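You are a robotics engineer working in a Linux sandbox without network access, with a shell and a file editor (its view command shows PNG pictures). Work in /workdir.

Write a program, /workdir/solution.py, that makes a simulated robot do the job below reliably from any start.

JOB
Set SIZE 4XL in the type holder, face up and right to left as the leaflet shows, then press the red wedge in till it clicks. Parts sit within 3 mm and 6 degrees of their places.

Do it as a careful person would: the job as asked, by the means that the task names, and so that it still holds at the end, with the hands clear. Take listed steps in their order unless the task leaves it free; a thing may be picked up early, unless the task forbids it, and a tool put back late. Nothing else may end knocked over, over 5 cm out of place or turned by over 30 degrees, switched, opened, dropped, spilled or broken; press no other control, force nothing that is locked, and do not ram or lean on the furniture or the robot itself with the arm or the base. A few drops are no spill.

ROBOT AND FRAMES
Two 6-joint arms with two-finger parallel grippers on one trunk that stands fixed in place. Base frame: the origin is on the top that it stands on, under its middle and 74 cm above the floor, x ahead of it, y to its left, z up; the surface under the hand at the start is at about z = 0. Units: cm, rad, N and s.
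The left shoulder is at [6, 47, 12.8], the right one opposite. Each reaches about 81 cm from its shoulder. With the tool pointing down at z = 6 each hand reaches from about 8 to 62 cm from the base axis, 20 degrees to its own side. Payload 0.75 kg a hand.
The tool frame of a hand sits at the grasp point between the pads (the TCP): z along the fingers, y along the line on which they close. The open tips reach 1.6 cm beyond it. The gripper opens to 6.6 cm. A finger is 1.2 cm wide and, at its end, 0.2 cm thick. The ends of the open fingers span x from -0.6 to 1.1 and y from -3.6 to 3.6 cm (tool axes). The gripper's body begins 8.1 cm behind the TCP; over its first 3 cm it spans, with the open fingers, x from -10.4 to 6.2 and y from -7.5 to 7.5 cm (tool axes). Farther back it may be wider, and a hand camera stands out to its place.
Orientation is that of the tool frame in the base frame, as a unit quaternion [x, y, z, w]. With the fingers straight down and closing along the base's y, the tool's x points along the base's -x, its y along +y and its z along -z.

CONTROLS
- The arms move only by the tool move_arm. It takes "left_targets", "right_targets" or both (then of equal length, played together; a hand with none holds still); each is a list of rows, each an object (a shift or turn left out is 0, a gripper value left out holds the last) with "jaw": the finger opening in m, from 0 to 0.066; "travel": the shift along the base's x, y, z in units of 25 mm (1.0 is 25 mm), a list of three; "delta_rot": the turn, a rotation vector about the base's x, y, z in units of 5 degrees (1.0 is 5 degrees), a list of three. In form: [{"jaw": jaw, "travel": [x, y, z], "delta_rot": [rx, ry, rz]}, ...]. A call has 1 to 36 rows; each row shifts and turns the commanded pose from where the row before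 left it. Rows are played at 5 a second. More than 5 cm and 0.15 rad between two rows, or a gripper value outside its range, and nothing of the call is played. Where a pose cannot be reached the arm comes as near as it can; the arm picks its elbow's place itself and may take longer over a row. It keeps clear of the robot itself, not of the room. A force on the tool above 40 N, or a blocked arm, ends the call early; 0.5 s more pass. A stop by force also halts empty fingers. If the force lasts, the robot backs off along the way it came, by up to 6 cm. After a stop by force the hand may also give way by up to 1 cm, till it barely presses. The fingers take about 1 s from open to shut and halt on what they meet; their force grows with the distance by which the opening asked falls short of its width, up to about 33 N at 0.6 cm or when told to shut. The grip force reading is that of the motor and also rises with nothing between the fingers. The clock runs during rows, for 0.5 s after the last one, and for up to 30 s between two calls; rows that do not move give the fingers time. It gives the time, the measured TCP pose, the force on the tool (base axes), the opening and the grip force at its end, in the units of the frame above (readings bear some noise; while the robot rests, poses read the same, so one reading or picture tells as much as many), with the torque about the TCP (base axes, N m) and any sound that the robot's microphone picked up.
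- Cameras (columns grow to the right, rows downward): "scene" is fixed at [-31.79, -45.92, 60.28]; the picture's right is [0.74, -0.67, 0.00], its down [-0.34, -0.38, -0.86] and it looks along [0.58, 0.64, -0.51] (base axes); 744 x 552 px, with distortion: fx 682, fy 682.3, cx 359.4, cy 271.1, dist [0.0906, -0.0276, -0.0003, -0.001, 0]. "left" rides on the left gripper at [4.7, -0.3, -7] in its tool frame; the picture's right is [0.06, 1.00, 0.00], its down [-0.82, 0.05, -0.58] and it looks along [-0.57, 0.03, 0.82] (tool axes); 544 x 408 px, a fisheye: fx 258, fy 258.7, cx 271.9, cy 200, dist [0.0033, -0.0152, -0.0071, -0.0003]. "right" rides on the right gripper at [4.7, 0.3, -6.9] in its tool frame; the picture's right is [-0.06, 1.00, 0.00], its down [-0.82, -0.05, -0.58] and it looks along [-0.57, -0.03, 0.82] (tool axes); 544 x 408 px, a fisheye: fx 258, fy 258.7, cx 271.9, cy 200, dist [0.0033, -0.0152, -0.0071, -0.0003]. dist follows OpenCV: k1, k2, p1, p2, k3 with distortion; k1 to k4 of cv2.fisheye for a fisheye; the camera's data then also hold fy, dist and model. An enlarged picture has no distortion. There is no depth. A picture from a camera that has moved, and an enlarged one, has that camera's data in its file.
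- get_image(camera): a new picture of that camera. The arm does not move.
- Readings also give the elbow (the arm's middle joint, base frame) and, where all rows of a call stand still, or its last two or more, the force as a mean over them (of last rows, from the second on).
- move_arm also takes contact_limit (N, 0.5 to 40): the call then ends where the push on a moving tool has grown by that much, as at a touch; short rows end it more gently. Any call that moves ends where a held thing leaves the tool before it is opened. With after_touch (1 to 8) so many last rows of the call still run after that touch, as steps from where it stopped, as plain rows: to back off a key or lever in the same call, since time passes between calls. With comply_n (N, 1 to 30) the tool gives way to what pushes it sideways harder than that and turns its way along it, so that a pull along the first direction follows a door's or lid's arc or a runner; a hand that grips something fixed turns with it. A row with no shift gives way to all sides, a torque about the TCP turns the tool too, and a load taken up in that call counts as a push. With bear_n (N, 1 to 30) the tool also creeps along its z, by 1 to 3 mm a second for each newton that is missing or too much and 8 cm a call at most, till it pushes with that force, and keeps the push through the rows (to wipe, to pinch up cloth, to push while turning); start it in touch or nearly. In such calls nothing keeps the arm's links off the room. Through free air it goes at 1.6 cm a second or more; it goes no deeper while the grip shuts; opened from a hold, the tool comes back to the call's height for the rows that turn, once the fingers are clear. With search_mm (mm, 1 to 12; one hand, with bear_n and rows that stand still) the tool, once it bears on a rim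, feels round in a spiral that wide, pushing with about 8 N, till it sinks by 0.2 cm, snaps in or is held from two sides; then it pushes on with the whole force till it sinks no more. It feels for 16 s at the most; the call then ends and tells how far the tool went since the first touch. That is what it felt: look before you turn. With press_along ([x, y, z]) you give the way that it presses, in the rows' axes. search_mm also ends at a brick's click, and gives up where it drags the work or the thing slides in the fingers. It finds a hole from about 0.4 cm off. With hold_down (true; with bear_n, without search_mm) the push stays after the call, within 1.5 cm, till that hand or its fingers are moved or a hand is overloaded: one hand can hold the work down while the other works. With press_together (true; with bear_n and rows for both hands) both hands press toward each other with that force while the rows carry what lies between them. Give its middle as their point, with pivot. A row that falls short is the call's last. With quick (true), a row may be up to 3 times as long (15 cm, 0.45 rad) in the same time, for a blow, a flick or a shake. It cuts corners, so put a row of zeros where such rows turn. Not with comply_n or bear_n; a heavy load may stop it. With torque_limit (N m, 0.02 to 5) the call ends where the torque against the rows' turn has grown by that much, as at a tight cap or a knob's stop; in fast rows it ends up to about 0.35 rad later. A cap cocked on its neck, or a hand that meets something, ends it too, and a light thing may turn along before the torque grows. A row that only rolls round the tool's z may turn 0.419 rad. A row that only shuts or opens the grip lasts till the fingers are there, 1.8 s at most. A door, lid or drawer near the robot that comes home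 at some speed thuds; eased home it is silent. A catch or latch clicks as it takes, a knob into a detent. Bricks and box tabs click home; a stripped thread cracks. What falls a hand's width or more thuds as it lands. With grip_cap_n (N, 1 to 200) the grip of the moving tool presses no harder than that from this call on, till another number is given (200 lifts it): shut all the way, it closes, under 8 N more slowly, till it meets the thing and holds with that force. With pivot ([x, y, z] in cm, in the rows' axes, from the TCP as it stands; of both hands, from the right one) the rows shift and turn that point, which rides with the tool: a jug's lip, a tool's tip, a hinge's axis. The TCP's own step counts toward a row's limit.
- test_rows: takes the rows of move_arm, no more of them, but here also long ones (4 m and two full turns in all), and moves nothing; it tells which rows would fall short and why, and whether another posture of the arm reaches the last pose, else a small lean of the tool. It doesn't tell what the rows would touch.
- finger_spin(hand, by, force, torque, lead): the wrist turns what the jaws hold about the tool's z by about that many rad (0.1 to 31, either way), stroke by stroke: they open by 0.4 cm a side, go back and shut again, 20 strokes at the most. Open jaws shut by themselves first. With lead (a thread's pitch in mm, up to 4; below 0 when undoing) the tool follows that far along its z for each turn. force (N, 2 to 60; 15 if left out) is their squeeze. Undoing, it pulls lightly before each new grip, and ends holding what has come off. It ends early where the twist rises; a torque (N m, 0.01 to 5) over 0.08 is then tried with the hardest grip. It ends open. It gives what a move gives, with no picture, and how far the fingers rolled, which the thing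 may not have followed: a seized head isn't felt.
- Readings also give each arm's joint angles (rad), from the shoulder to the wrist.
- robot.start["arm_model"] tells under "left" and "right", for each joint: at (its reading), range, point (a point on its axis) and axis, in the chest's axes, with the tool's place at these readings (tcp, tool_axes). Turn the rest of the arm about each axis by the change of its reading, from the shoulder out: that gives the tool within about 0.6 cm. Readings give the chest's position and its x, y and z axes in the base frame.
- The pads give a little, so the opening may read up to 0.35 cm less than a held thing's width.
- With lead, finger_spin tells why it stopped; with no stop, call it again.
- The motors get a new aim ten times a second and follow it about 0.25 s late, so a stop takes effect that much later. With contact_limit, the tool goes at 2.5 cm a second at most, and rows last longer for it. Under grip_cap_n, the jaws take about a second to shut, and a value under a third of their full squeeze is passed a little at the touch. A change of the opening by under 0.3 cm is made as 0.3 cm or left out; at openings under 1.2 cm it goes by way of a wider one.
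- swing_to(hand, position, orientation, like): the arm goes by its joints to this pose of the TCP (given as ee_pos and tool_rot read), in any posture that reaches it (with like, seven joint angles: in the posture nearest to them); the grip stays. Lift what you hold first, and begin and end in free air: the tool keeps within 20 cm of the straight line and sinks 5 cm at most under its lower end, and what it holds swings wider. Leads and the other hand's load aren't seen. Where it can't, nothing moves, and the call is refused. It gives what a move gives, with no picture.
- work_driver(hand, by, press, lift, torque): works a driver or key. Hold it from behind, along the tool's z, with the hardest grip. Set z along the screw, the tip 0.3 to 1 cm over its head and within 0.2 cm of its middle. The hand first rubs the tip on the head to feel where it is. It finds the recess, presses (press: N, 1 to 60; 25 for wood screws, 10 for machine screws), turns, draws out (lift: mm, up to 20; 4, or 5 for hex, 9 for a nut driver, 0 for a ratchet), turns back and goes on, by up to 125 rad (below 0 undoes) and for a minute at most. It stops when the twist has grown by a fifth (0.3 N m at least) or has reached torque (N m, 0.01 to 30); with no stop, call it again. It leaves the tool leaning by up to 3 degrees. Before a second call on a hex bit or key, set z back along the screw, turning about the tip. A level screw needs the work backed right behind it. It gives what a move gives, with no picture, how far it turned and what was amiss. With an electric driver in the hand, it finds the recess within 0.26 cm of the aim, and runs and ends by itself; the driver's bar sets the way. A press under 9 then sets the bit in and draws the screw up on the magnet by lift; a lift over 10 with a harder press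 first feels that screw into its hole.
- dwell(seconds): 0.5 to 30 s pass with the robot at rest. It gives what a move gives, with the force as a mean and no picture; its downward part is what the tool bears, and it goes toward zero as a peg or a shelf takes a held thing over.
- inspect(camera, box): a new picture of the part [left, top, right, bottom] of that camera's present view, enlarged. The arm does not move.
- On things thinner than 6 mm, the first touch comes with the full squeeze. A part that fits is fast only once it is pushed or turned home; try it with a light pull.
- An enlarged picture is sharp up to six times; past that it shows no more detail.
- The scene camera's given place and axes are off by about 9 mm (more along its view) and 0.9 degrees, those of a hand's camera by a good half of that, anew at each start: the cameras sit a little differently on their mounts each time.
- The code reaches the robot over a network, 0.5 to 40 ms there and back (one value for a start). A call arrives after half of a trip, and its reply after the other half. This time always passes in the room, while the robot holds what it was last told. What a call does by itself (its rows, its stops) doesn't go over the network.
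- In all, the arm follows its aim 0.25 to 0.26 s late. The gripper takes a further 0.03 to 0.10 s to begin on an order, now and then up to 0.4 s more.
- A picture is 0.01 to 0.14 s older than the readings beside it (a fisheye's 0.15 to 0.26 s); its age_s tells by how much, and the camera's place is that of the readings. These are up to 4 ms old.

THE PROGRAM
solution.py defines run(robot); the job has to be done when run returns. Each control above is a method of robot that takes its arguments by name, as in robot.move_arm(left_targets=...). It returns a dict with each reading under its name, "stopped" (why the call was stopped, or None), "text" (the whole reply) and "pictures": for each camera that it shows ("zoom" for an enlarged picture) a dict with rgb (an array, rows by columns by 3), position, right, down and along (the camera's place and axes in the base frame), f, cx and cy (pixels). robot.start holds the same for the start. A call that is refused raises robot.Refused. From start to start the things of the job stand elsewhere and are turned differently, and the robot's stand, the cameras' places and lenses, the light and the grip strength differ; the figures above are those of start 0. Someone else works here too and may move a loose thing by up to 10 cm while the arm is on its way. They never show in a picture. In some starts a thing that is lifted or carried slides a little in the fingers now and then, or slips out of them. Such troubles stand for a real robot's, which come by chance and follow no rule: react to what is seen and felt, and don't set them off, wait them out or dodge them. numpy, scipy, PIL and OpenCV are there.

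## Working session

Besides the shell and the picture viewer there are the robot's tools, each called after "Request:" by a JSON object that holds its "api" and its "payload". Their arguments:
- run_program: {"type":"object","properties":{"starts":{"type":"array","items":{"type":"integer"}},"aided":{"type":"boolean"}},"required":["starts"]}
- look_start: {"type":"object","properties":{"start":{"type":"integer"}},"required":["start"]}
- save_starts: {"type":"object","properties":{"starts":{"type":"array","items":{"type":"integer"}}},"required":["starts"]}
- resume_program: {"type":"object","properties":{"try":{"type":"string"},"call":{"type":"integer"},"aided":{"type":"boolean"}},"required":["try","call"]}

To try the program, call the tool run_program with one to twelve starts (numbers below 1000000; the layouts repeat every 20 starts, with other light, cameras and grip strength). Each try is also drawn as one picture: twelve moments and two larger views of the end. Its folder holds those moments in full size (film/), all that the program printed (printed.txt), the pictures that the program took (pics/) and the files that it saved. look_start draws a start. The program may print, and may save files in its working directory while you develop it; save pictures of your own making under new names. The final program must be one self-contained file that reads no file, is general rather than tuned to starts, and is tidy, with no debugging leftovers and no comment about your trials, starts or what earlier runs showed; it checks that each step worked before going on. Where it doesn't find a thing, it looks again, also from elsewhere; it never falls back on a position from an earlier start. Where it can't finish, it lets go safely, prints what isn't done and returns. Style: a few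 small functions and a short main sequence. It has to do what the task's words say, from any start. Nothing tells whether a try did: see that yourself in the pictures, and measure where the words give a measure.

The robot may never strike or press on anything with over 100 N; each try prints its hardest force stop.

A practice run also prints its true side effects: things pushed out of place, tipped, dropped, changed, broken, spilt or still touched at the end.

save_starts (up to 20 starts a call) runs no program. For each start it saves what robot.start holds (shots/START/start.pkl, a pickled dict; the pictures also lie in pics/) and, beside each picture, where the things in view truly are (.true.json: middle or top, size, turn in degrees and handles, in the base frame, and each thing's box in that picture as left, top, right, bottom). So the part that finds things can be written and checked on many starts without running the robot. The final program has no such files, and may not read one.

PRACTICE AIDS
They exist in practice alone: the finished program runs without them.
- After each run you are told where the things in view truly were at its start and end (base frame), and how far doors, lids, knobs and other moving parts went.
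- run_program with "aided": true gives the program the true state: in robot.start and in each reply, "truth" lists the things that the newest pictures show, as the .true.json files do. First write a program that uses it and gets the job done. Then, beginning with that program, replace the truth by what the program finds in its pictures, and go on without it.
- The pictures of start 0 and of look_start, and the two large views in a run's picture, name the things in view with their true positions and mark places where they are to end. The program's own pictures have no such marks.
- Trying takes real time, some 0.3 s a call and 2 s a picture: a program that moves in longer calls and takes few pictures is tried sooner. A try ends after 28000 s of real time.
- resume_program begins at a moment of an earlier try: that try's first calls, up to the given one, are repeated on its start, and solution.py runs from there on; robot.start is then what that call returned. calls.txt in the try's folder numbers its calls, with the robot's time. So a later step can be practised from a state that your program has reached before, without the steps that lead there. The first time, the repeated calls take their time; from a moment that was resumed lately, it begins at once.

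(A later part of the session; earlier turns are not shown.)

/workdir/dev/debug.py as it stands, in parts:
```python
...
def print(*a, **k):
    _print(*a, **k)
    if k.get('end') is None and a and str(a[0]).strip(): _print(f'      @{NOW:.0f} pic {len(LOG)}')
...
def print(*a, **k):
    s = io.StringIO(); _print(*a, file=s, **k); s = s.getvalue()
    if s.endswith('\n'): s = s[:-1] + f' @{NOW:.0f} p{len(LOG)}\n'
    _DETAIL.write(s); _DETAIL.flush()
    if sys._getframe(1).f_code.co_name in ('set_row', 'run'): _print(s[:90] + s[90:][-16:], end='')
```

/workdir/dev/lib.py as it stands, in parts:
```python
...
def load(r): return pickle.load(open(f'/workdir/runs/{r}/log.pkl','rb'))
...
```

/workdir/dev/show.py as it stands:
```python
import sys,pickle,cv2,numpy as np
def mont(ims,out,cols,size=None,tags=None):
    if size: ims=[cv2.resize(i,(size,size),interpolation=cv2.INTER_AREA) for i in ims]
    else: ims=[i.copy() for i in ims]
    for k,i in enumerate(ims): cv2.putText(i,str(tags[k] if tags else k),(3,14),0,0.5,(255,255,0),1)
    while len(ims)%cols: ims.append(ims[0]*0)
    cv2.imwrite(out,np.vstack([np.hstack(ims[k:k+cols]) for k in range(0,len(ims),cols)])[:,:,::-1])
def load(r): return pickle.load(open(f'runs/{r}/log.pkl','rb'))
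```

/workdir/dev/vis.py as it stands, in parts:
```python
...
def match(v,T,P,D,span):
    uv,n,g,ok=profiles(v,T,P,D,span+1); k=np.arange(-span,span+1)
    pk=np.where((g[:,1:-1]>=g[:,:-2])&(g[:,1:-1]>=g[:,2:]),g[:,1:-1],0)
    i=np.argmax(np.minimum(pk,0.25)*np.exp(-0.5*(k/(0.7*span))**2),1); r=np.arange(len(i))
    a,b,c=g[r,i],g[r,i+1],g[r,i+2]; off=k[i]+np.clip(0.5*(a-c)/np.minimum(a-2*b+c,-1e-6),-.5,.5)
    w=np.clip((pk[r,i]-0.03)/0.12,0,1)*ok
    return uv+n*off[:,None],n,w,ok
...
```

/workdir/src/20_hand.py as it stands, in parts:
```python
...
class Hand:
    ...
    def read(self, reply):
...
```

```bash
cd /workdir; tail -n 14 src/45_spot.py; sed -n 1,95p src/50_plan.py; cat dev/lib.py; cat dev/debug.py | head -80
```

```text
        edges = part_outline(name, eye)
        return edges[edges[:, 0, 2] > SHOULDER[name] + (0.01 if name in GLYPHS else -0.01)]

    guesses = [holder @ pose((x, y, 0)) @ seat(name) for x in (-0.1, 0, 0.1) for y in np.arange(-0.3, short, 0.1)]
    return register(view, guesses, outline, (.2, .3, .15, .02, .02, .05), 0)


def spot_set_part(view, holder, name):
    """A part's pose in the holder's frame if it stands at its seat or a little short of it."""
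    match = spot_in_slot(view, holder, name, 0.7)
    place = inverse(holder) @ match.frame
    miss = offset(seat(name), place) - (0, 0.2, 0, 0, 0, 0)
    print(f' {name[0]}{match.share * 100:.0f}', offset(seat(name), place)[:3] if match.share < .85 or np.abs(miss).max() > .3 else f'{miss[1] + .2:.2f}', end='')  # DEBUG
    return place if match.share > 0.65 and (np.abs(miss) < (.25, .6, .35, .1, .1, .15)).all() else None

# ---------------------------------------------------------------- the bench: looking and getting about

BODY = np.array([(x, side * y, z) for side in (1, -1) for x, y, z in (
    (3, 7.5, -8.1), (-3, 7.5, -8.1), (6.2, 3, -8.1), (-6, 3, -8.5), (-10.4, 3, -9.5), (-10.4, 0, -9.5), (5.7, 0, -7))])
FINGERS = np.concatenate([finger_corners(side, 2.7, length)[4:] for side in (1, -1) for length in (4, 6)])
SHOULDERS = np.array([(6, 47, 6), (6, -47, 6)])
CRUISE = 14.5    # a height of the TCP at which a held part passes over everything
CELLS = [(26, 5), (25, -15), (42, -17), (42, -34), (25, -34), (9, -30), (9, -15), (12, 0),
         (42, 0), (42, 17), (25, 20), (42, 34), (25, 34), (9, 30), (9, 16)]
LOOKALIKES = {    # pieces of the holder that have a part's colour
    "wedge": [box((-1.7, 5.75, RIM), (1.7, 6.65, RIM))],
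    "blank": [box((-x, -y, 0), (x, y, z)) for x, y, z in ((1.73, 6.6, RIM), (3.44, 7.52, 0.82), (1.19, 9.77, 0.54))]}
Lead = collections.namedtuple("Lead", "kind point oddness")


def cruising(tool):
    return raised(tool, max(0, CRUISE - tool[2, 3]))


def off_mast(points):
    """The distances from the robot's mast, which leans back."""
    return np.hypot(points[:, 0] + 0.4 * np.maximum(points[:, 2] - 9, 0), points[:, 1])


def reaches(hand, tool, spare=1):
    return all(hand.arm.posture(hand.as_read(frame), spare) is not None for frame in (cruising(tool), tool))


def close_up(hand, name, part, reach):
    return hand.picture(carry(part, middle(name)), (3.2 if name == "wedge" else 2.1) + reach)


class Bench:
    """The two hands and what they have seen of the table."""
    CORNER = np.array([-15, -60])    # of the map, whose cells are 1 cm wide

    def __init__(self, robot):
        self.hands = [Hand(robot, "right"), Hand(robot, "left")]
        self.holder = None
        self.row = []    # the poses of the parts that are set, in the holder's frame
        self.strays = []    # parts that have to come out again because one before them is missing
        self.tried = []    # the grips that have been tried on the present part, each with its place
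        self.neighbours = []    # the letters that stand close to the present part, each with its pose
        self.cramped = None    # a hand that has found no room to change its grip
        self.locked = False
        self.leads = []
        self.bare = np.zeros((80, 120), np.uint8)
        self.gaps = np.zeros((80, 120))    # how far the table is bare round each cell

    def cells(self, points):
        return tuple(np.clip(np.rint(points[..., :2] - self.CORNER).astype(int), 0, (79, 119)).T)

    def room(self, tool, at_holder=False):
        """How far the gripper keeps off the table, the things on it and the robot."""
        points = carry(tool, BODY if at_holder else np.r_[BODY, FINGERS])
        z, wrist = points[:, 2], carry(tool, [(0, 0, -8), (0, 0, -19)])
        margins = [z - np.where(self.gaps[self.cells(points)] > 1.5, 1.2, 3.8),
                   off_mast(points) - np.where(z < 12, 6, 4.5), off_mast(wrist) - 8.7,
                   np.linalg.norm(wrist[0] - SHOULDERS, axis=1) - 19]
        if self.holder is not None:
            local = carry(inverse(self.holder), points)
            margins += [(np.abs(local) - (2, 6.9, 7.3)).max(axis=1),
                        np.maximum(14 + 0.6 * z - local[:, 0], z - 28)]    # the leaflet
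        return np.concatenate(margins).min()

    def other(self, hand):
        return self.hands[hand is self.hands[0]]

    def holding(self):
        return next((hand for hand in self.hands if hand.held is not None), None)

    def park(self, hand):
        spot = pose((22, 33 * hand.sign, 24)) @ DOWN
        if np.linalg.norm(offset(hand.tool, spot)[:3]) > 4:
            hand.move(cruising(hand.tool))
            hand.move(pose((max(0, 16 - hand.tool[0, 3]), 3 * hand.sign, 0)) @ hand.tool)
            hand.move(spot)

    def travel(self, hand, tool):
        """Go up, across and down to a pose, in front of the mast and with the other hand out of the way."""
        self.park(self.other(hand))
        start, end = cruising(hand.tool), cruising(tool)
        if np.linalg.norm(offset(start, end) / [5, 5, 50, .4, .4, .4]) > 1:
            ahead = [pose((max(0, 16 - frame[0, 3]), 0, 0)) @ frame for frame in (start, end)]
            for stop in [start, *ahead, end]:
                far = np.linalg.norm(offset(hand.tool, stop) / [1, 1, 1, .1, .1, .1]) > 2
                if far and hand.arm.posture(hand.as_read(stop), 0) is not None:
                    hand.move(stop)
        hand.move(tool)

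    def viewpoints(self, hand, point, distance):
        """The tool poses from which a hand's camera looks down on a point, each with a measure of awkwardness."""
        for lean, yaw in itertools.product((0, 15, -15, 28), range(-180, 180, 30)):
            sight = pose(point) @ turned(z=yaw) @ turned(y=-lean) @ DOWN @ turned(y=-12)
import sys,pickle,glob,cv2,numpy as np,time
sys.path.insert(0,'/workdir/dev')
from show import mont
np.set_printoptions(precision=2,suppress=True,linewidth=220)
exec(''.join(open(f).read() for f in sorted(glob.glob('/workdir/src/*.py'))))
NAME={'letter s type':'S','letter i type':'I','letter z type':'Z','letter e type':'E','figure four type':'4','letter x type':'X','letter l type':'L','letter t type':'T','letter m type':'M','blank type':'blank','locking wedge':'wedge'}
def load(r): return pickle.load(open(f'/workdir/runs/{r}/log.pkl','rb'))
def view(e):
    p=dict(e['pic']); p['rgb']=cv2.imdecode(p['rgb'],1)
    v=View(p,e['tool']@e['mount']@inverse(e['tool'])@camera_pose(p))
    for s in(1,-1): v.hide(carry(e['tool'],finger_corners(s,e['width'],5)))
    return v
def draw(v,frame,edges,im=None,col=(255,0,255)):
    im=v.rgb.copy() if im is None else im
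    for u in v.pixels(carry(frame,edges[:,0])):
        if np.abs(u).max()<5000: cv2.circle(im,tuple(np.rint(u*8).astype(int)),7,col,-1,cv2.LINE_AA,3)
    return im
def view2(e):
    p=dict(e['pic']); p['rgb']=cv2.imdecode(p['rgb'],1)
    v=View(p,e['camera'] if 'camera' in e else e['correction']@camera_pose(p)); v.shown=cv2.imdecode(e['shown'],0).astype(np.float32)/255
    return v
def overlay(e):
    v=view2(e); im=v.rgb.copy()
    for f,c in zip(e['fits'],[(255,0,255),(0,255,255),(255,255,0),(0,255,0)]*20):
        E=f['edges']; draw(v,f['frame'],E[v.shows(carry(f['frame'],E[:,0]))] if len(E) else E,im,c)
    return im
def rebuild(run,upto):
    class R: start=pickle.load(open(f"/workdir/shots/{int(run.split('start')[1])%20}/start.pkl",'rb'))
    b=Bench(R); L=load(run)
    for e in L[:upto+1]:
        if e['tag']=='survey': b.chart(view2(e))
        h=b.hands[e['side']=='left']; h.skew=e['tool'][:3,:3]@e['reading'][:3,:3].T; h.reading=e['reading']; h.held=e['held']
        b.holder=e['holder']; b.row=e['row']
    return b,L

# ---- dev hooks
import pickle, sys
np.set_printoptions(precision=2, suppress=True, linewidth=200)
LOG = []
_View_init = View.__init__
def _init(self, picture, camera):
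    _View_init(self, picture, camera)
    p = dict(picture); p['rgb'] = cv2.imencode('.jpg', p['rgb'], [1, 95, cv2.IMWRITE_JPEG_SAMPLING_FACTOR, cv2.IMWRITE_JPEG_SAMPLING_FACTOR_444])[1]
    self.entry = dict(pic=p, camera=camera, fits=[], tag='')
    LOG.append(self.entry)
    if len(LOG) % 40 == 0: _dump()
View.__init__ = _init
def _mask(view):
    view.entry['shown'] = cv2.imencode('.png', (view.shown * 255).astype(np.uint8))[1]
_register = register
def register(view, guesses, outline, doubt, reach):
    m = _register(view, guesses, outline, doubt, reach); f, q = m[:2]
    view.entry['fits'].append(dict(frame=f, q=q, guess=guesses[len(guesses) // 2], edges=outline(carry(inverse(f), view.eye)).astype(np.float32)))
    _mask(view)
    return m
_picture = Hand.picture
def _pic(self, point, radius):
    v = _picture(self, point, radius)
    f = sys._getframe(1)
    while f.f_code.co_name in ('close_up', 'look', 'look_for'): f = f.f_back
    v.entry.update(side=self.side, tool=self.tool, reading=self.reading, width=self.width, mount=self.mount, held=self.held,
                   tag=f.f_code.co_name, clock=self.reply['clock'], point=np.array(point), row=list(BENCH[0].row) if BENCH else [],
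                   holder=BENCH[0].holder if BENCH else None)
    _mask(v)
    return v
Hand.picture = _pic
BENCH = []
_Bench_init = Bench.__init__
def _binit(self, robot):
    _Bench_init(self, robot); BENCH.append(self)
Bench.__init__ = _binit
_play_rows = Hand.play_rows
def _pr(self, rows, **o):
    global NOW
    try: _play_rows(self, rows, **o)
    finally: NOW = self.reply['clock']
Hand.play_rows = _pr
NOW = 0
_print = print
def print(*a, **k):
    _print(*a, **k)
    if k.get('end') is None and a and str(a[0]).strip(): _print(f'      @{NOW:.0f} pic {len(LOG)}')
def _dump():
    with open('log.pkl', 'wb') as f: pickle.dump(LOG, f)
_run = run
def run(robot):
    try:
        _run(robot)
    finally:
        _dump()
# keep the reply short: details go to a file, troubles to stdout
import io
_DETAIL = open('detail.txt', 'w')
def print(*a, **k):
    s = io.StringIO(); _print(*a, file=s, **k); s = s.getvalue()
    if s.endswith('\n'): s = s[:-1] + f' @{NOW:.0f} p{len(LOG)}\n'
    _DETAIL.write(s); _DETAIL.flush()
    if sys._getframe(1).f_code.co_name in ('set_row', 'run'): _print(s[:90] + s[90:][-16:], end='')
```

```bash
cd /workdir; ls; ls tries | tail -20; cat dev/d.sh; cat dev/mb.py; cat dev/ls.py; cat dev/drop.py
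```

```text
__pycache__
detail.txt
dev
pics
runs
shots
solution.py
src
start0
#!/bin/bash
# short form of a run's detail
sed -E 's/ H0.[0-9]* s[0-9]+ .* H[01].[0-9]* .* (@[0-9]+ p[0-9]+)$/ ..\1/; s/ H[01].[0-9]* s[0-9]+ .*(: DEV.*)/ ..\1/; s/ tip \[[^]]*\]//; s/ miss \[[^]]*\]//' /workdir/runs/$1/detail.txt | grep -v "^ *$" | cut -c1-${2:-130}
exec(open('/workdir/dev/lib.py').read())
# mb.py cols size run:idx,idx ...   (the fit with the best merit-like score only)
ims=[];tags=[]
for a in sys.argv[3:]:
    r,ii=a.split(':'); L=load(r.replace('s','_start'))
    for i in map(int,ii.split(',')):
        e=L[i]; f=dict(e); fits=e['fits'][-3:]
        f['fits']=sorted(fits,key=lambda f:-(f['q']-.5)*len(f['edges']))[:1]
        ims.append(overlay(f)); tags.append(f"{r}:{i} {e['tag'][:9]} "+' '.join(f"{x['q']*100:.0f} t{tilt(x['frame']):.0f}" for x in f['fits']))
mont(ims,'/workdir/dev/a.png',int(sys.argv[1]),int(sys.argv[2]),tags)
exec(open('/workdir/dev/lib.py').read())
L=load(sys.argv[1]); a,b=(map(float,sys.argv[2:4]) if len(sys.argv)>2 else (0,1e9))
print(' | '.join(f"{i} {e['side'][0]} {e['tag'][:7]} t{e['clock']:.0f} "+','.join(f"{f['q']*100:.0f}" for f in e['fits'][-3:]) for i,e in enumerate(L) if a<=e['clock']<=b))

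# ---- dev: let parts go at random moments while they are carried, to practise the recovery
_rng = None
_left = {}
_pr2 = Hand.play_rows
def _dropper(self, rows, **o):
    global _rng
    if _rng is None: _rng = np.random.default_rng(int(abs(self.reply['left_ee_pos'][0]) * 100 + self.fisheye['rgb'].sum() % 1000))
    n = len(BENCH[0].row)
    if self.held is not None and not o and len(rows) > 3 and n < 9:
        if n not in _left: _left[n] = int(_rng.choice([1, 1, 2, 2, 2])) if _rng.random() < DROP else -1
        _left[n] -= 1
        if _left[n] == 0:
            k = int(_rng.integers(0, 3)) + 2 * (self.tool[2, 3] < 4.5 and len(rows) < 8)
            rows = [dict(r) for r in (rows + [STILL] * 3)[:k + 3]]
            rows[k]['jaw'] = (self.width + 0.5) / 100
            if _rng.random() < 0.3: _left[n] = int(_rng.choice([1, 2]))
            _pr2(self, rows)
            self.play = np.zeros(6)
            raise Trouble(f'DEV DROP at {self.tool[:3, 3].round()}')
    return _pr2(self, rows, **o)
Hand.play_rows = _dropper
DROP = 0.45ls: cannot access 'tries': No such file or directory
```

```bash
cd /workdir; export OMP_NUM_THREADS=1; dev/d.sh 045_start56 110; python dev/ls.py 045_start56 200 420; python dev/mb.py 3 520 045s54:35,36,37; ls runs/045_start56; ls shots
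```

```text
S right steps 0 z [-0.   -0.01 -1.  ] cam 1.0S: DEV DROP at [ 29. -30.  12.] @124 p23
S right steps 0 z [ 0.  0. -1.] cam -1.0 ..@198 p37
I left steps 0 z [-0.    0.01 -1.  ] cam -1.0I: DEV DROP at [35. 10. 12.] @229 p43
I: the fingers did not get down to it @256 p47
I left steps 0 z [-0.   -0.19 -0.98] cam 1.0 ..@362 p64
I right steps 0 z [ 0.    0.09 -1.  ] cam -1.0 put down @402 p72
S left steps 2.0 z [ 0.   -0.85  0.53] cam -1.0 put down @484 p82
S right steps 2.0 z [-0.   -0.98  0.2 ] cam -0.0 put down @556 p92
S: stopped in row 6 (right hand): the force on the tool passed its limit at 40 N (the readings are from after 
S: the fingers did not get down to it @599 p100
S: stopped in row 8 (right hand): the force on the tool passed its limit at 41 N (the readings are from after 
S right steps 2.0 z [ 0.17  0.98 -0.01] cam -0.0 put down @674 p111
S right steps 1.1111111111111112 z [-0.   -0.88 -0.47] cam 0.0 put down @732 p120
S right steps 0 z [ 0.  0. -1.] cam -1.0 ..@807 p133
I right steps 0 z [ 0.    0.17 -0.99] cam -1.0 ..@858 p145
Z right steps 0 z [ 0. -0. -1.] cam -1.0 ..@924 p157
E left steps 0 z [-0.01  0.   -1.  ] cam -1.0E: DEV DROP at [29. 31. 12.] @953 p163
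E left steps 2.0 z [-0.   -0.91 -0.42] cam 0.0 put down @1015 p172
E right steps 2.0 z [ 0.   -0.95 -0.31] cam -0.0 put down @1076 p182
E right steps 1.0 z [ 0.   -0.81 -0.59] cam 1.0 put down @1131 p190
E left steps 0 z [-0.   -0.01 -1.  ] cam -1.0 ..@1204 p203
blank left steps 0 z [-0.   -0.03 -1.  ] cam -1.0 ..@1273 p215
4: DEV DROP at [ 32. -21.   6.] @1298 p220
4 right steps 0 z [ 0.    0.34 -0.94] cam -1.0 ..@1355 p232
X left steps 0 z [ 0. -0. -1.] cam 1.0 ..@1411 p244
L: DEV DROP at [ 11. -25.   6.] @1449 p249
L right steps 0 z [ 0.    0.17 -0.99] cam -1.0 ..@1510 p261
wedge right steps 0 z [-0. -0. -1.] cam 1.0wedge: DEV DROP at [14.  3. 15.] @1570 p273
wedge left steps 0 z [-0.  0. -1.] cam 1.0 ..@1682 p289
The row is set and the wedge has clicked. @1690 p289
37 l examine t211 35,39,44 | 38 l examine t211  | 39 l measure t218 64,98 | 40 l measure t222 92 | 41 l measure t224 97 | 42 l measure t228 100 | 43 l examine t236 96 | 44 l examine t236  | 45 l measure t246 100 | 46 l measure t254 97 | 47 l examine t262 98 | 48 l examine t262  | 49 l measure t273 100 | 50 l measure t277 85,85,85 | 51 l measure t279 92 | 52 l measure t283 60,59,59 | 53 l holder_ t288 55,83,80 | 54 l holder_ t294 80 | 55 l measure t294 64,66 | 56 l holder_ t299 75 | 57 l measure t299 58,60,60 | 58 l holder_ t316 75 | 59 l measure t316 67,67 | 60 l holder_ t321 74 | 61 l measure t321 70,70 | 62 l look_at t343 90,42,100 | 63 r look_at t362 97,97,36 | 64 r examine t366 54,57,73 | 65 r examine t366  | 66 r measure t372 95 | 67 r measure t376 79,80,79 | 68 r measure t377 75,78,78 | 69 r measure t380 31,78 | 70 r survey t386  | 71 r measure t391 85 | 72 r examine t408 77,88,87 | 73 r examine t408 22,18 | 74 l examine t419 70,69,66
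calls.txt
detail.txt
film
film.png
log.pkl
pics
printed.txt
solution.py
0
1
10
11
12
13
14
15
16
17
18
19
2
3
33
4
41
5
6
7
8
9
```

View /workdir/dev/a.png

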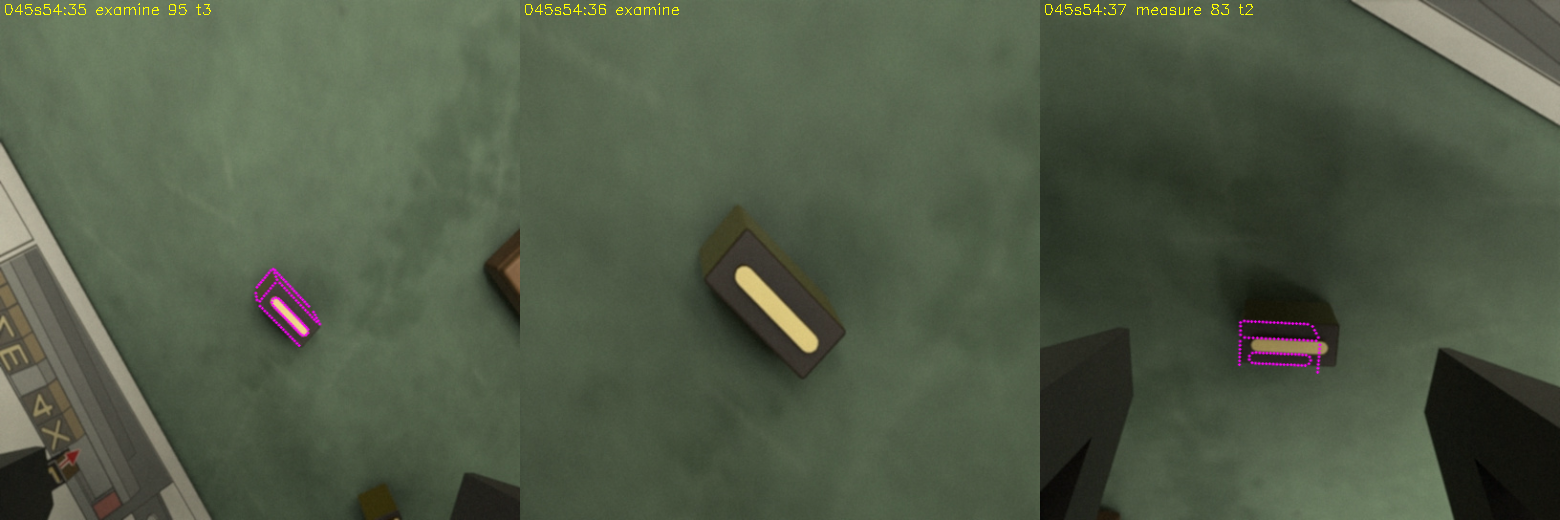

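```bash
cd /workdir; export OMP_NUM_THREADS=1; cat > /tmp/a1.py <<'E'
exec(open('/workdir/dev/lib.py').read())
L=load('045_start54')
for i in range(35,44):
    e=L[i]; print(i,e['tag'],e['clock'],e['tool'][:3,3],e['point'],[(round(f['q'],2),f['frame'][:3,3],f['guess'][:3,3]) for f in e['fits'][-3:]])
E
python /tmp/a1.py; python dev/mb.py 4 400 045s56:52,53,55,57,59,61,62,63,64,65,66,72
```

```text
35 examine 202.6 [43.94 22.29 13.04] [43.43 21.54  2.3 ] [(np.float64(0.95), array([42.51, 21.89, -0.32]), array([42.53, 21.92,  0.  ]))]
36 examine 202.6 [43.94 22.29 13.04] [42.52 21.93  0.72] []
37 measure 215.0 [41.86 22.04  6.75] [42.52 21.93  0.72] [(np.float64(0.76), array([41.03, 21.54, -2.32]), array([42.52, 21.93, -0.32])), (np.float64(0.74), array([41.86, 21.73, -0.49]), array([42.77, 22.16,  1.65])), (np.float64(0.83), array([40.93, 21.51, -2.85]), array([41.03, 21.54, -2.32]))]
38 examine 227.7 [41.88 21.22 12.82] [42.52 21.93  2.3 ] [(np.float64(0.94), array([42.47, 21.41, -0.15]), array([42.4 , 21.46,  0.  ]))]
39 examine 227.7 [41.88 21.22 12.82] [42.43 21.42  0.89] []
40 measure 239.8 [41.53 21.25  6.77] [42.43 21.42  0.89] [(np.float64(1.0), array([42.76, 22.03, -0.1 ]), array([42.43, 21.42, -0.15]))]
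41 measure 247.4 [41.95 21.92  4.53] [42.53 22.27  0.93] [(np.float64(0.92), array([42.59, 22.29, -0.08]), array([42.53, 22.27, -0.11]))]
42 measure 249.2 [41.99 22.11  2.92] [42.64 22.3   0.97] [(np.float64(0.98), array([42.69, 22.35, -0.07]), array([42.64, 22.3 , -0.07]))]
43 measure_held 252.1 [41.97 22.24  5.73] [42.67 22.47  3.77] [(np.float64(0.96), array([42.61, 22.51,  2.77]), array([42.64, 22.51,  2.73]))]
```

View /workdir/dev/a.png

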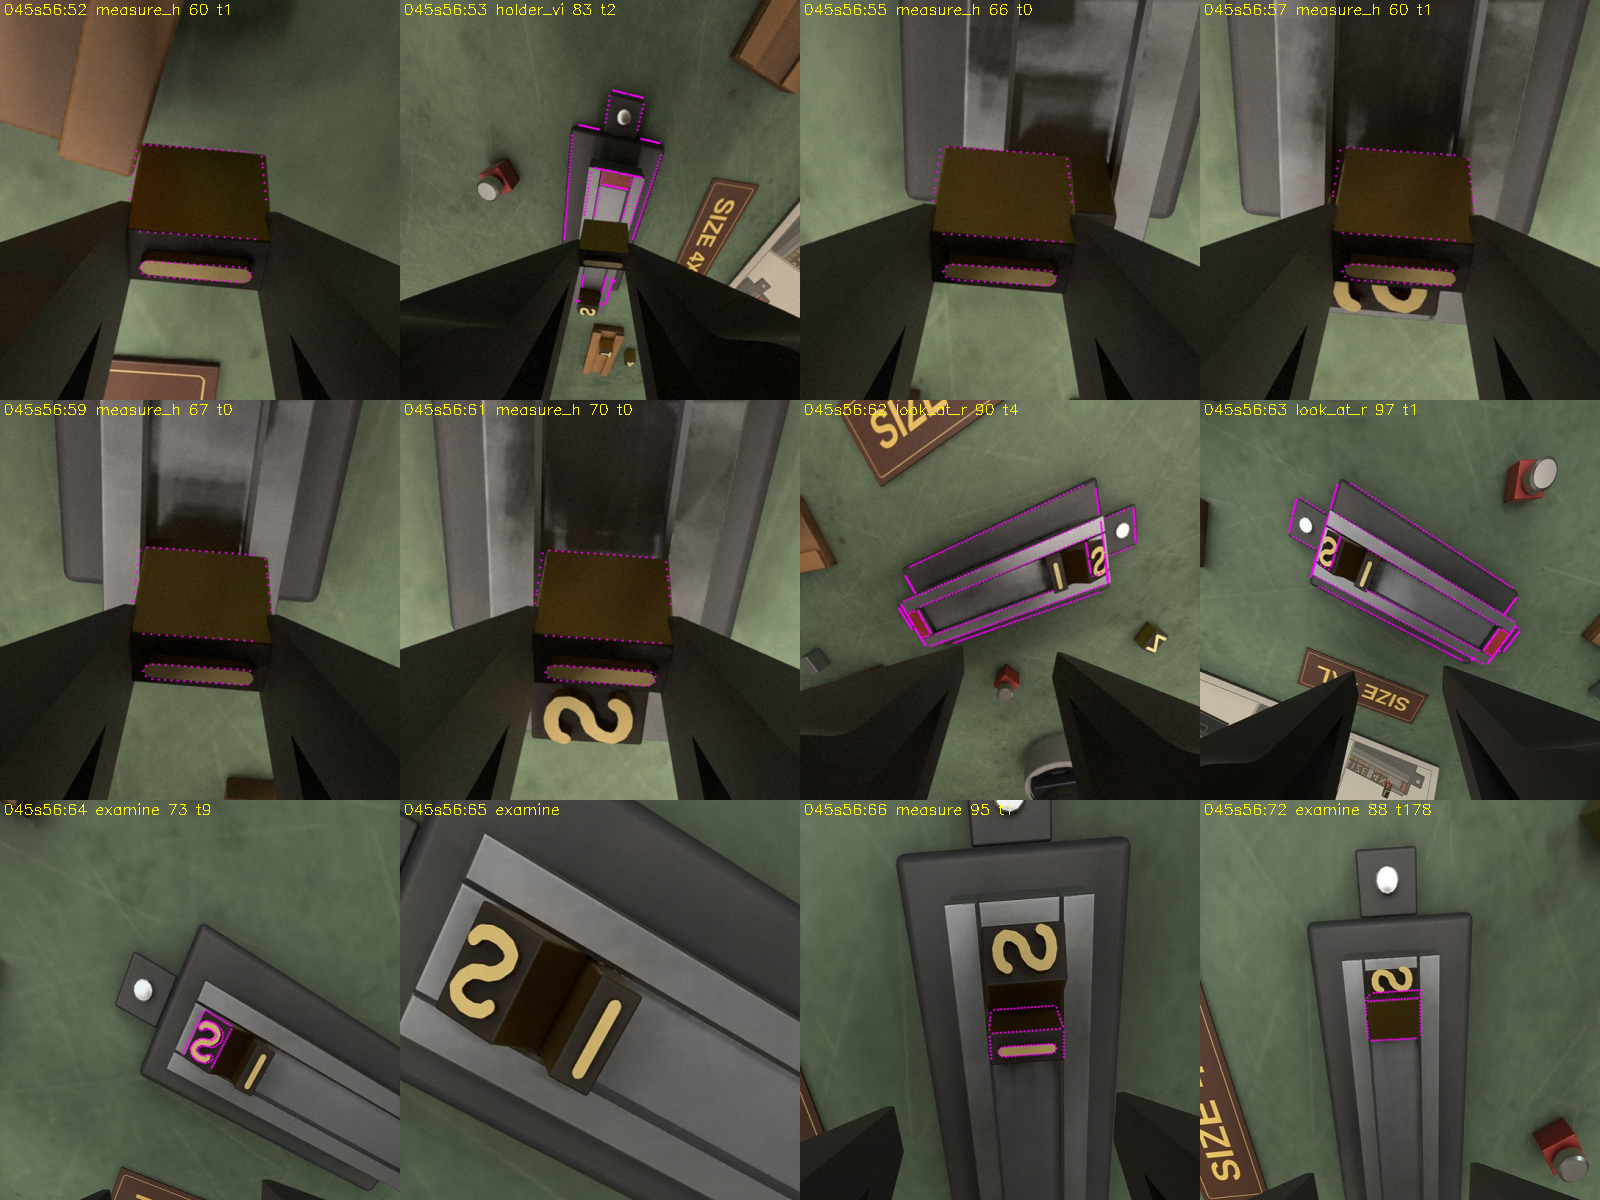

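```bash
cd /workdir; sed -n 1,14p runs/045_start56/detail.txt; grep -n "" runs/045_start56/calls.txt | awk '$0 ~ / (32[0-9]|33[0-9]|34[0-5])\.[0-9]/' | head -30; head -5 runs/045_start56/calls.txt
```

```text
 miss [-0.16  0.13 -0.33]
S right steps 0 tip [ 0.02 -0.21  1.67] z [-0.   -0.01 -1.  ] cam 1.0S: DEV DROP at [ 29. -30.  12.] @124 p23
 miss [ 0.1  -0.01  0.06]
S right steps 0 tip [-0.01  0.07  1.31] z [ 0.  0. -1.] cam -1.0 H0.99 s84 s77 [-0.19 -0.    0.09] s77 [-0.   -0.16 -0.09] down [0.05 0.79 0.08] slid [-0.02  0.23  0.12] down [-0.01  0.15  0.14] H0.97 S100 0.17 @198 p37
 miss [ 0.04 -0.03 -0.38]
I left steps 0 tip [0.01 0.28 1.8 ] z [-0.    0.01 -1.  ] cam -1.0I: DEV DROP at [35. 10. 12.] @229 p43
I: the fingers did not get down to it @256 p47
 miss [ 0.1   0.02 -0.42]
I left steps 0 tip [0.   0.09 1.84] z [-0.   -0.19 -0.98] cam 1.0 H0.83 s80 s75 [0.09 0.04 0.06] rim [0.14 0.75 1.26] down [-0.12  1.05  0.45] s75 s74 [ 0.06  0.05 -0.03] down [-0.05  1.45  0.35] slid [0.09 0.76 0.33] down [0.09 0.78 0.34] H0.90 S42 [-0.18 -0.31  0.03] I100 0.20 H0.97 S36 [ 0.15 -0.27 -0.01] @362 p64
 miss [-0.07  0.09  0.18]
I right steps 0 tip [-0.01 -0.    1.37] z [ 0.    0.09 -1.  ] cam -1.0 put down @402 p72
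 miss [-0.13 -0.02 -0.86]
S left steps 2.0 tip [ 0.01 -0.2  -0.09] z [ 0.   -0.85  0.53] cam -1.0 put down @484 p82
 miss [ 0.01  0.25 -0.11]
226:226 321.1 s move_arm
227:227 321.2 s inspect
228:228 321.5 s inspect
229:229 323.3 s move_arm
230:230 326.4 s move_arm
231:231 329.4 s move_arm
232:232 332.5 s move_arm
233:233 333.6 s move_arm
234:234 335.6 s move_arm
235:235 336.9 s move_arm
236:236 342.1 s move_arm
237:237 343.2 s move_arm
238:238 343.2 s inspect
1 0.9 s move_arm
2 2.1 s move_arm
3 4.8 s move_arm
4 5.8 s move_arm
5 6.9 s move_arm
```

```bash
cd /workdir; cat > /tmp/a2.py <<'E'
import re,glob,numpy as np
for r in sorted(glob.glob('/workdir/runs/04[0-5]_start*/detail.txt')):
    out=[]
    for l in open(r):
        m=re.match(r'(\w+) (left|right) steps 0 tip .* z \[([^\]]*)\] cam (\S+)',l)
        if m and m[1] in 'SI' and 'slid' in l:
            s=re.findall(r'slid \[([^\]]*)\]',l)[-1].split(); d=re.findall(r'down \[([^\]]*)\]',l)
            out.append(f"{m[1]} {m[2][0]} zy{m[3].split()[1]} cam{m[4]} slid {s[1]} dn {d[-1].split()[1]} :: {l.split('H')[-1].strip()[:60]}")
    print(r.split('/')[3]); print('   '+'\n   '.join(out))
E
python /tmp/a2.py | head -120
```

```text
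041_start41
   
042_start41
   
043_start45
   S r zy0.01 cam1.0 slid 0.19 dn 0.19 :: 0.99 S99 -0.03 @175 p34
   I r zy0.35 cam-1.0 slid 0.13 dn 0.14 :: 0.95 S99 0.04 I100 0.06 @252 p48
043_start46
   S r zy0. cam-1.0 slid 0.09 dn 0.08 :: 0.98 S100 -0.04 @182 p35
   I l zy-0.34 cam1.0 slid 0.48 dn 0.48 :: 0.98 S99 -0.07 I100 0.20 @250 p47
043_start47
   S r zy0.18 cam-1.0 slid 0.04 dn 0.04 :: 0.96 S100 -0.04 @177 p31
   I l zy0.01 cam1.0 slid 0.1 dn 0.1 :: 0.96 S99 -0.07 I100 0.02 @265 p49
043_start48
   S r zy0.16 cam-1.0 slid 0.04 dn 0.04 :: 0.95 S99 -0.05 @156 p29
   I l zy0.01 cam-1.0 slid 0.06 dn 0.05 :: 0.98 S100 0.00 I100 0.04 @446 p79
043_start49
   S r zy0. cam-1.0 slid -0.01 dn -0.01 :: 0.98 S90 -0.02 @319 p56
   I l zy-0.3 cam1.0 slid 0.48 dn 0.47 :: 0.98 S99 0.07 I100 0.13 @440 p79
043_start61
   S r zy-0.01 cam-1.0 slid 0.12 dn 0.12 :: 0.97 S100 0.00 @152 p30
   I l zy-0.17 cam1.0 slid 0.33 dn 0.34 :: 0.99 S100 -0.05 I100 -0.03 @217 p43
044_start50
   S r zy-0.01 cam1.0 slid 0.05 dn 0.04 :: 0.99 S99 -0.03 @183 p36
   I l zy-0.18 cam1.0 slid 0.23 dn 0.21 :: 0.98 S100 -0.03 I100 0.26 @257 p48
044_start51
   S r zy-0. cam-1.0 slid 0.1 dn 0.08 :: 0.92 S92 0.00 @157 p29
   I l zy-0.17 cam1.0 slid 0.26 dn 0.25 :: 0.96 S100 -0.06 I100 0.08 @230 p41
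044_start52
   S r zy-0.01 cam-1.0 slid 0.31 dn 0.13 :: 0.99 S100 0.07 @146 p29
   I l zy-0. cam-1.0 slid 0.17 dn 0.13 :: 0.96 S100 0.06 I100 0.16 @209 p41
044_start53
   S r zy-0.01 cam-1.0 slid 0.18 dn 0.11 :: 0.98 S100 0.07 @221 p45
   I l zy-0. cam-1.0 slid 0.1 dn 0.06 :: 0.96 S100 0.00 I100 0.02 @682 p127
044_start65
   S r zy0.01 cam-1.0 slid 0.04 dn 0.04 :: 0.98 S100 -0.01 @165 p32
   I l zy-0.34 cam1.0 slid 0.43 dn 0.42 :: 0.96 S95 0.09 I100 0.10 @580 p96
044_start81
   S r zy-0.01 cam1.0 slid 0.2 dn 0.21 :: 0.97 S99 -0.05 @187 p37
   I r zy0.01 cam-1.0 slid 0.05 dn -0. :: 0.88 S53 [-0.14  0.32 -0.02] @1025 p158
   S r zy-0.01 cam1.0 slid 0.21 dn 0.21 :: 0.98 S99 -0.04 @1146 p182
   I r zy0. cam-1.0 slid 0.07 dn 0.08 :: 0.98 S100 -0.02 I100 -0.00 @1203 p194
045_start54
   S r zy-0.01 cam1.0 slid 0.05 dn 0.06 :: 0.99 S100 -0.04 @189 p35
   I l zy-0.35 cam1.0 slid 0.03 dn 0.04 :: 0.96 S90 0.09 I100 0.10 @292 p50
045_start55
   S r zy-0. cam1.0 slid 0.12 dn 0.13 :: 0.99 S99 -0.02 @156 p30
   I l zy-0.17 cam1.0 slid 0.16 dn 0.15 :: 0.99 S100 -0.03 I100 0.01 @230 p43
045_start56
   S r zy0. cam-1.0 slid 0.23 dn 0.15 :: 0.97 S100 0.17 @198 p37
   I l zy-0.19 cam1.0 slid 0.76 dn 0.78 :: 0.97 S36 [ 0.15 -0.27 -0.01] @362 p64
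   S r zy0. cam-1.0 slid 0.13 dn 0.02 :: 0.99 S100 0.03 @807 p133
   I r zy0.17 cam-1.0 slid 0.06 dn 0.06 :: 0.97 S100 0.01 I100 0.15 @858 p145
045_start57
   S r zy-0.01 cam-1.0 slid 0.11 dn 0.1 :: 0.98 S100 -0.00 @152 p30
   I l zy0. cam1.0 slid 0.16 dn 0.1 :: 0.99 S100 -0.05 I100 0.04 @216 p42
045_start58
   S r zy-0. cam-1.0 slid -0.02 dn -0.01 :: 0.98 S100 -0.00 @153 p29
   I l zy0. cam1.0 slid 0.03 dn 0.03 :: 0.98 S100 -0.05 I100 -0.04 @262 p48
045_start59
   S r zy0.01 cam1.0 slid 0.1 dn 0.09 :: 0.98 S100 -0.02 @189 p34
   I l zy-0.33 cam1.0 slid 0.35 dn 0.34 :: 0.97 S100 -0.00 I100 0.05 @278 p52
```

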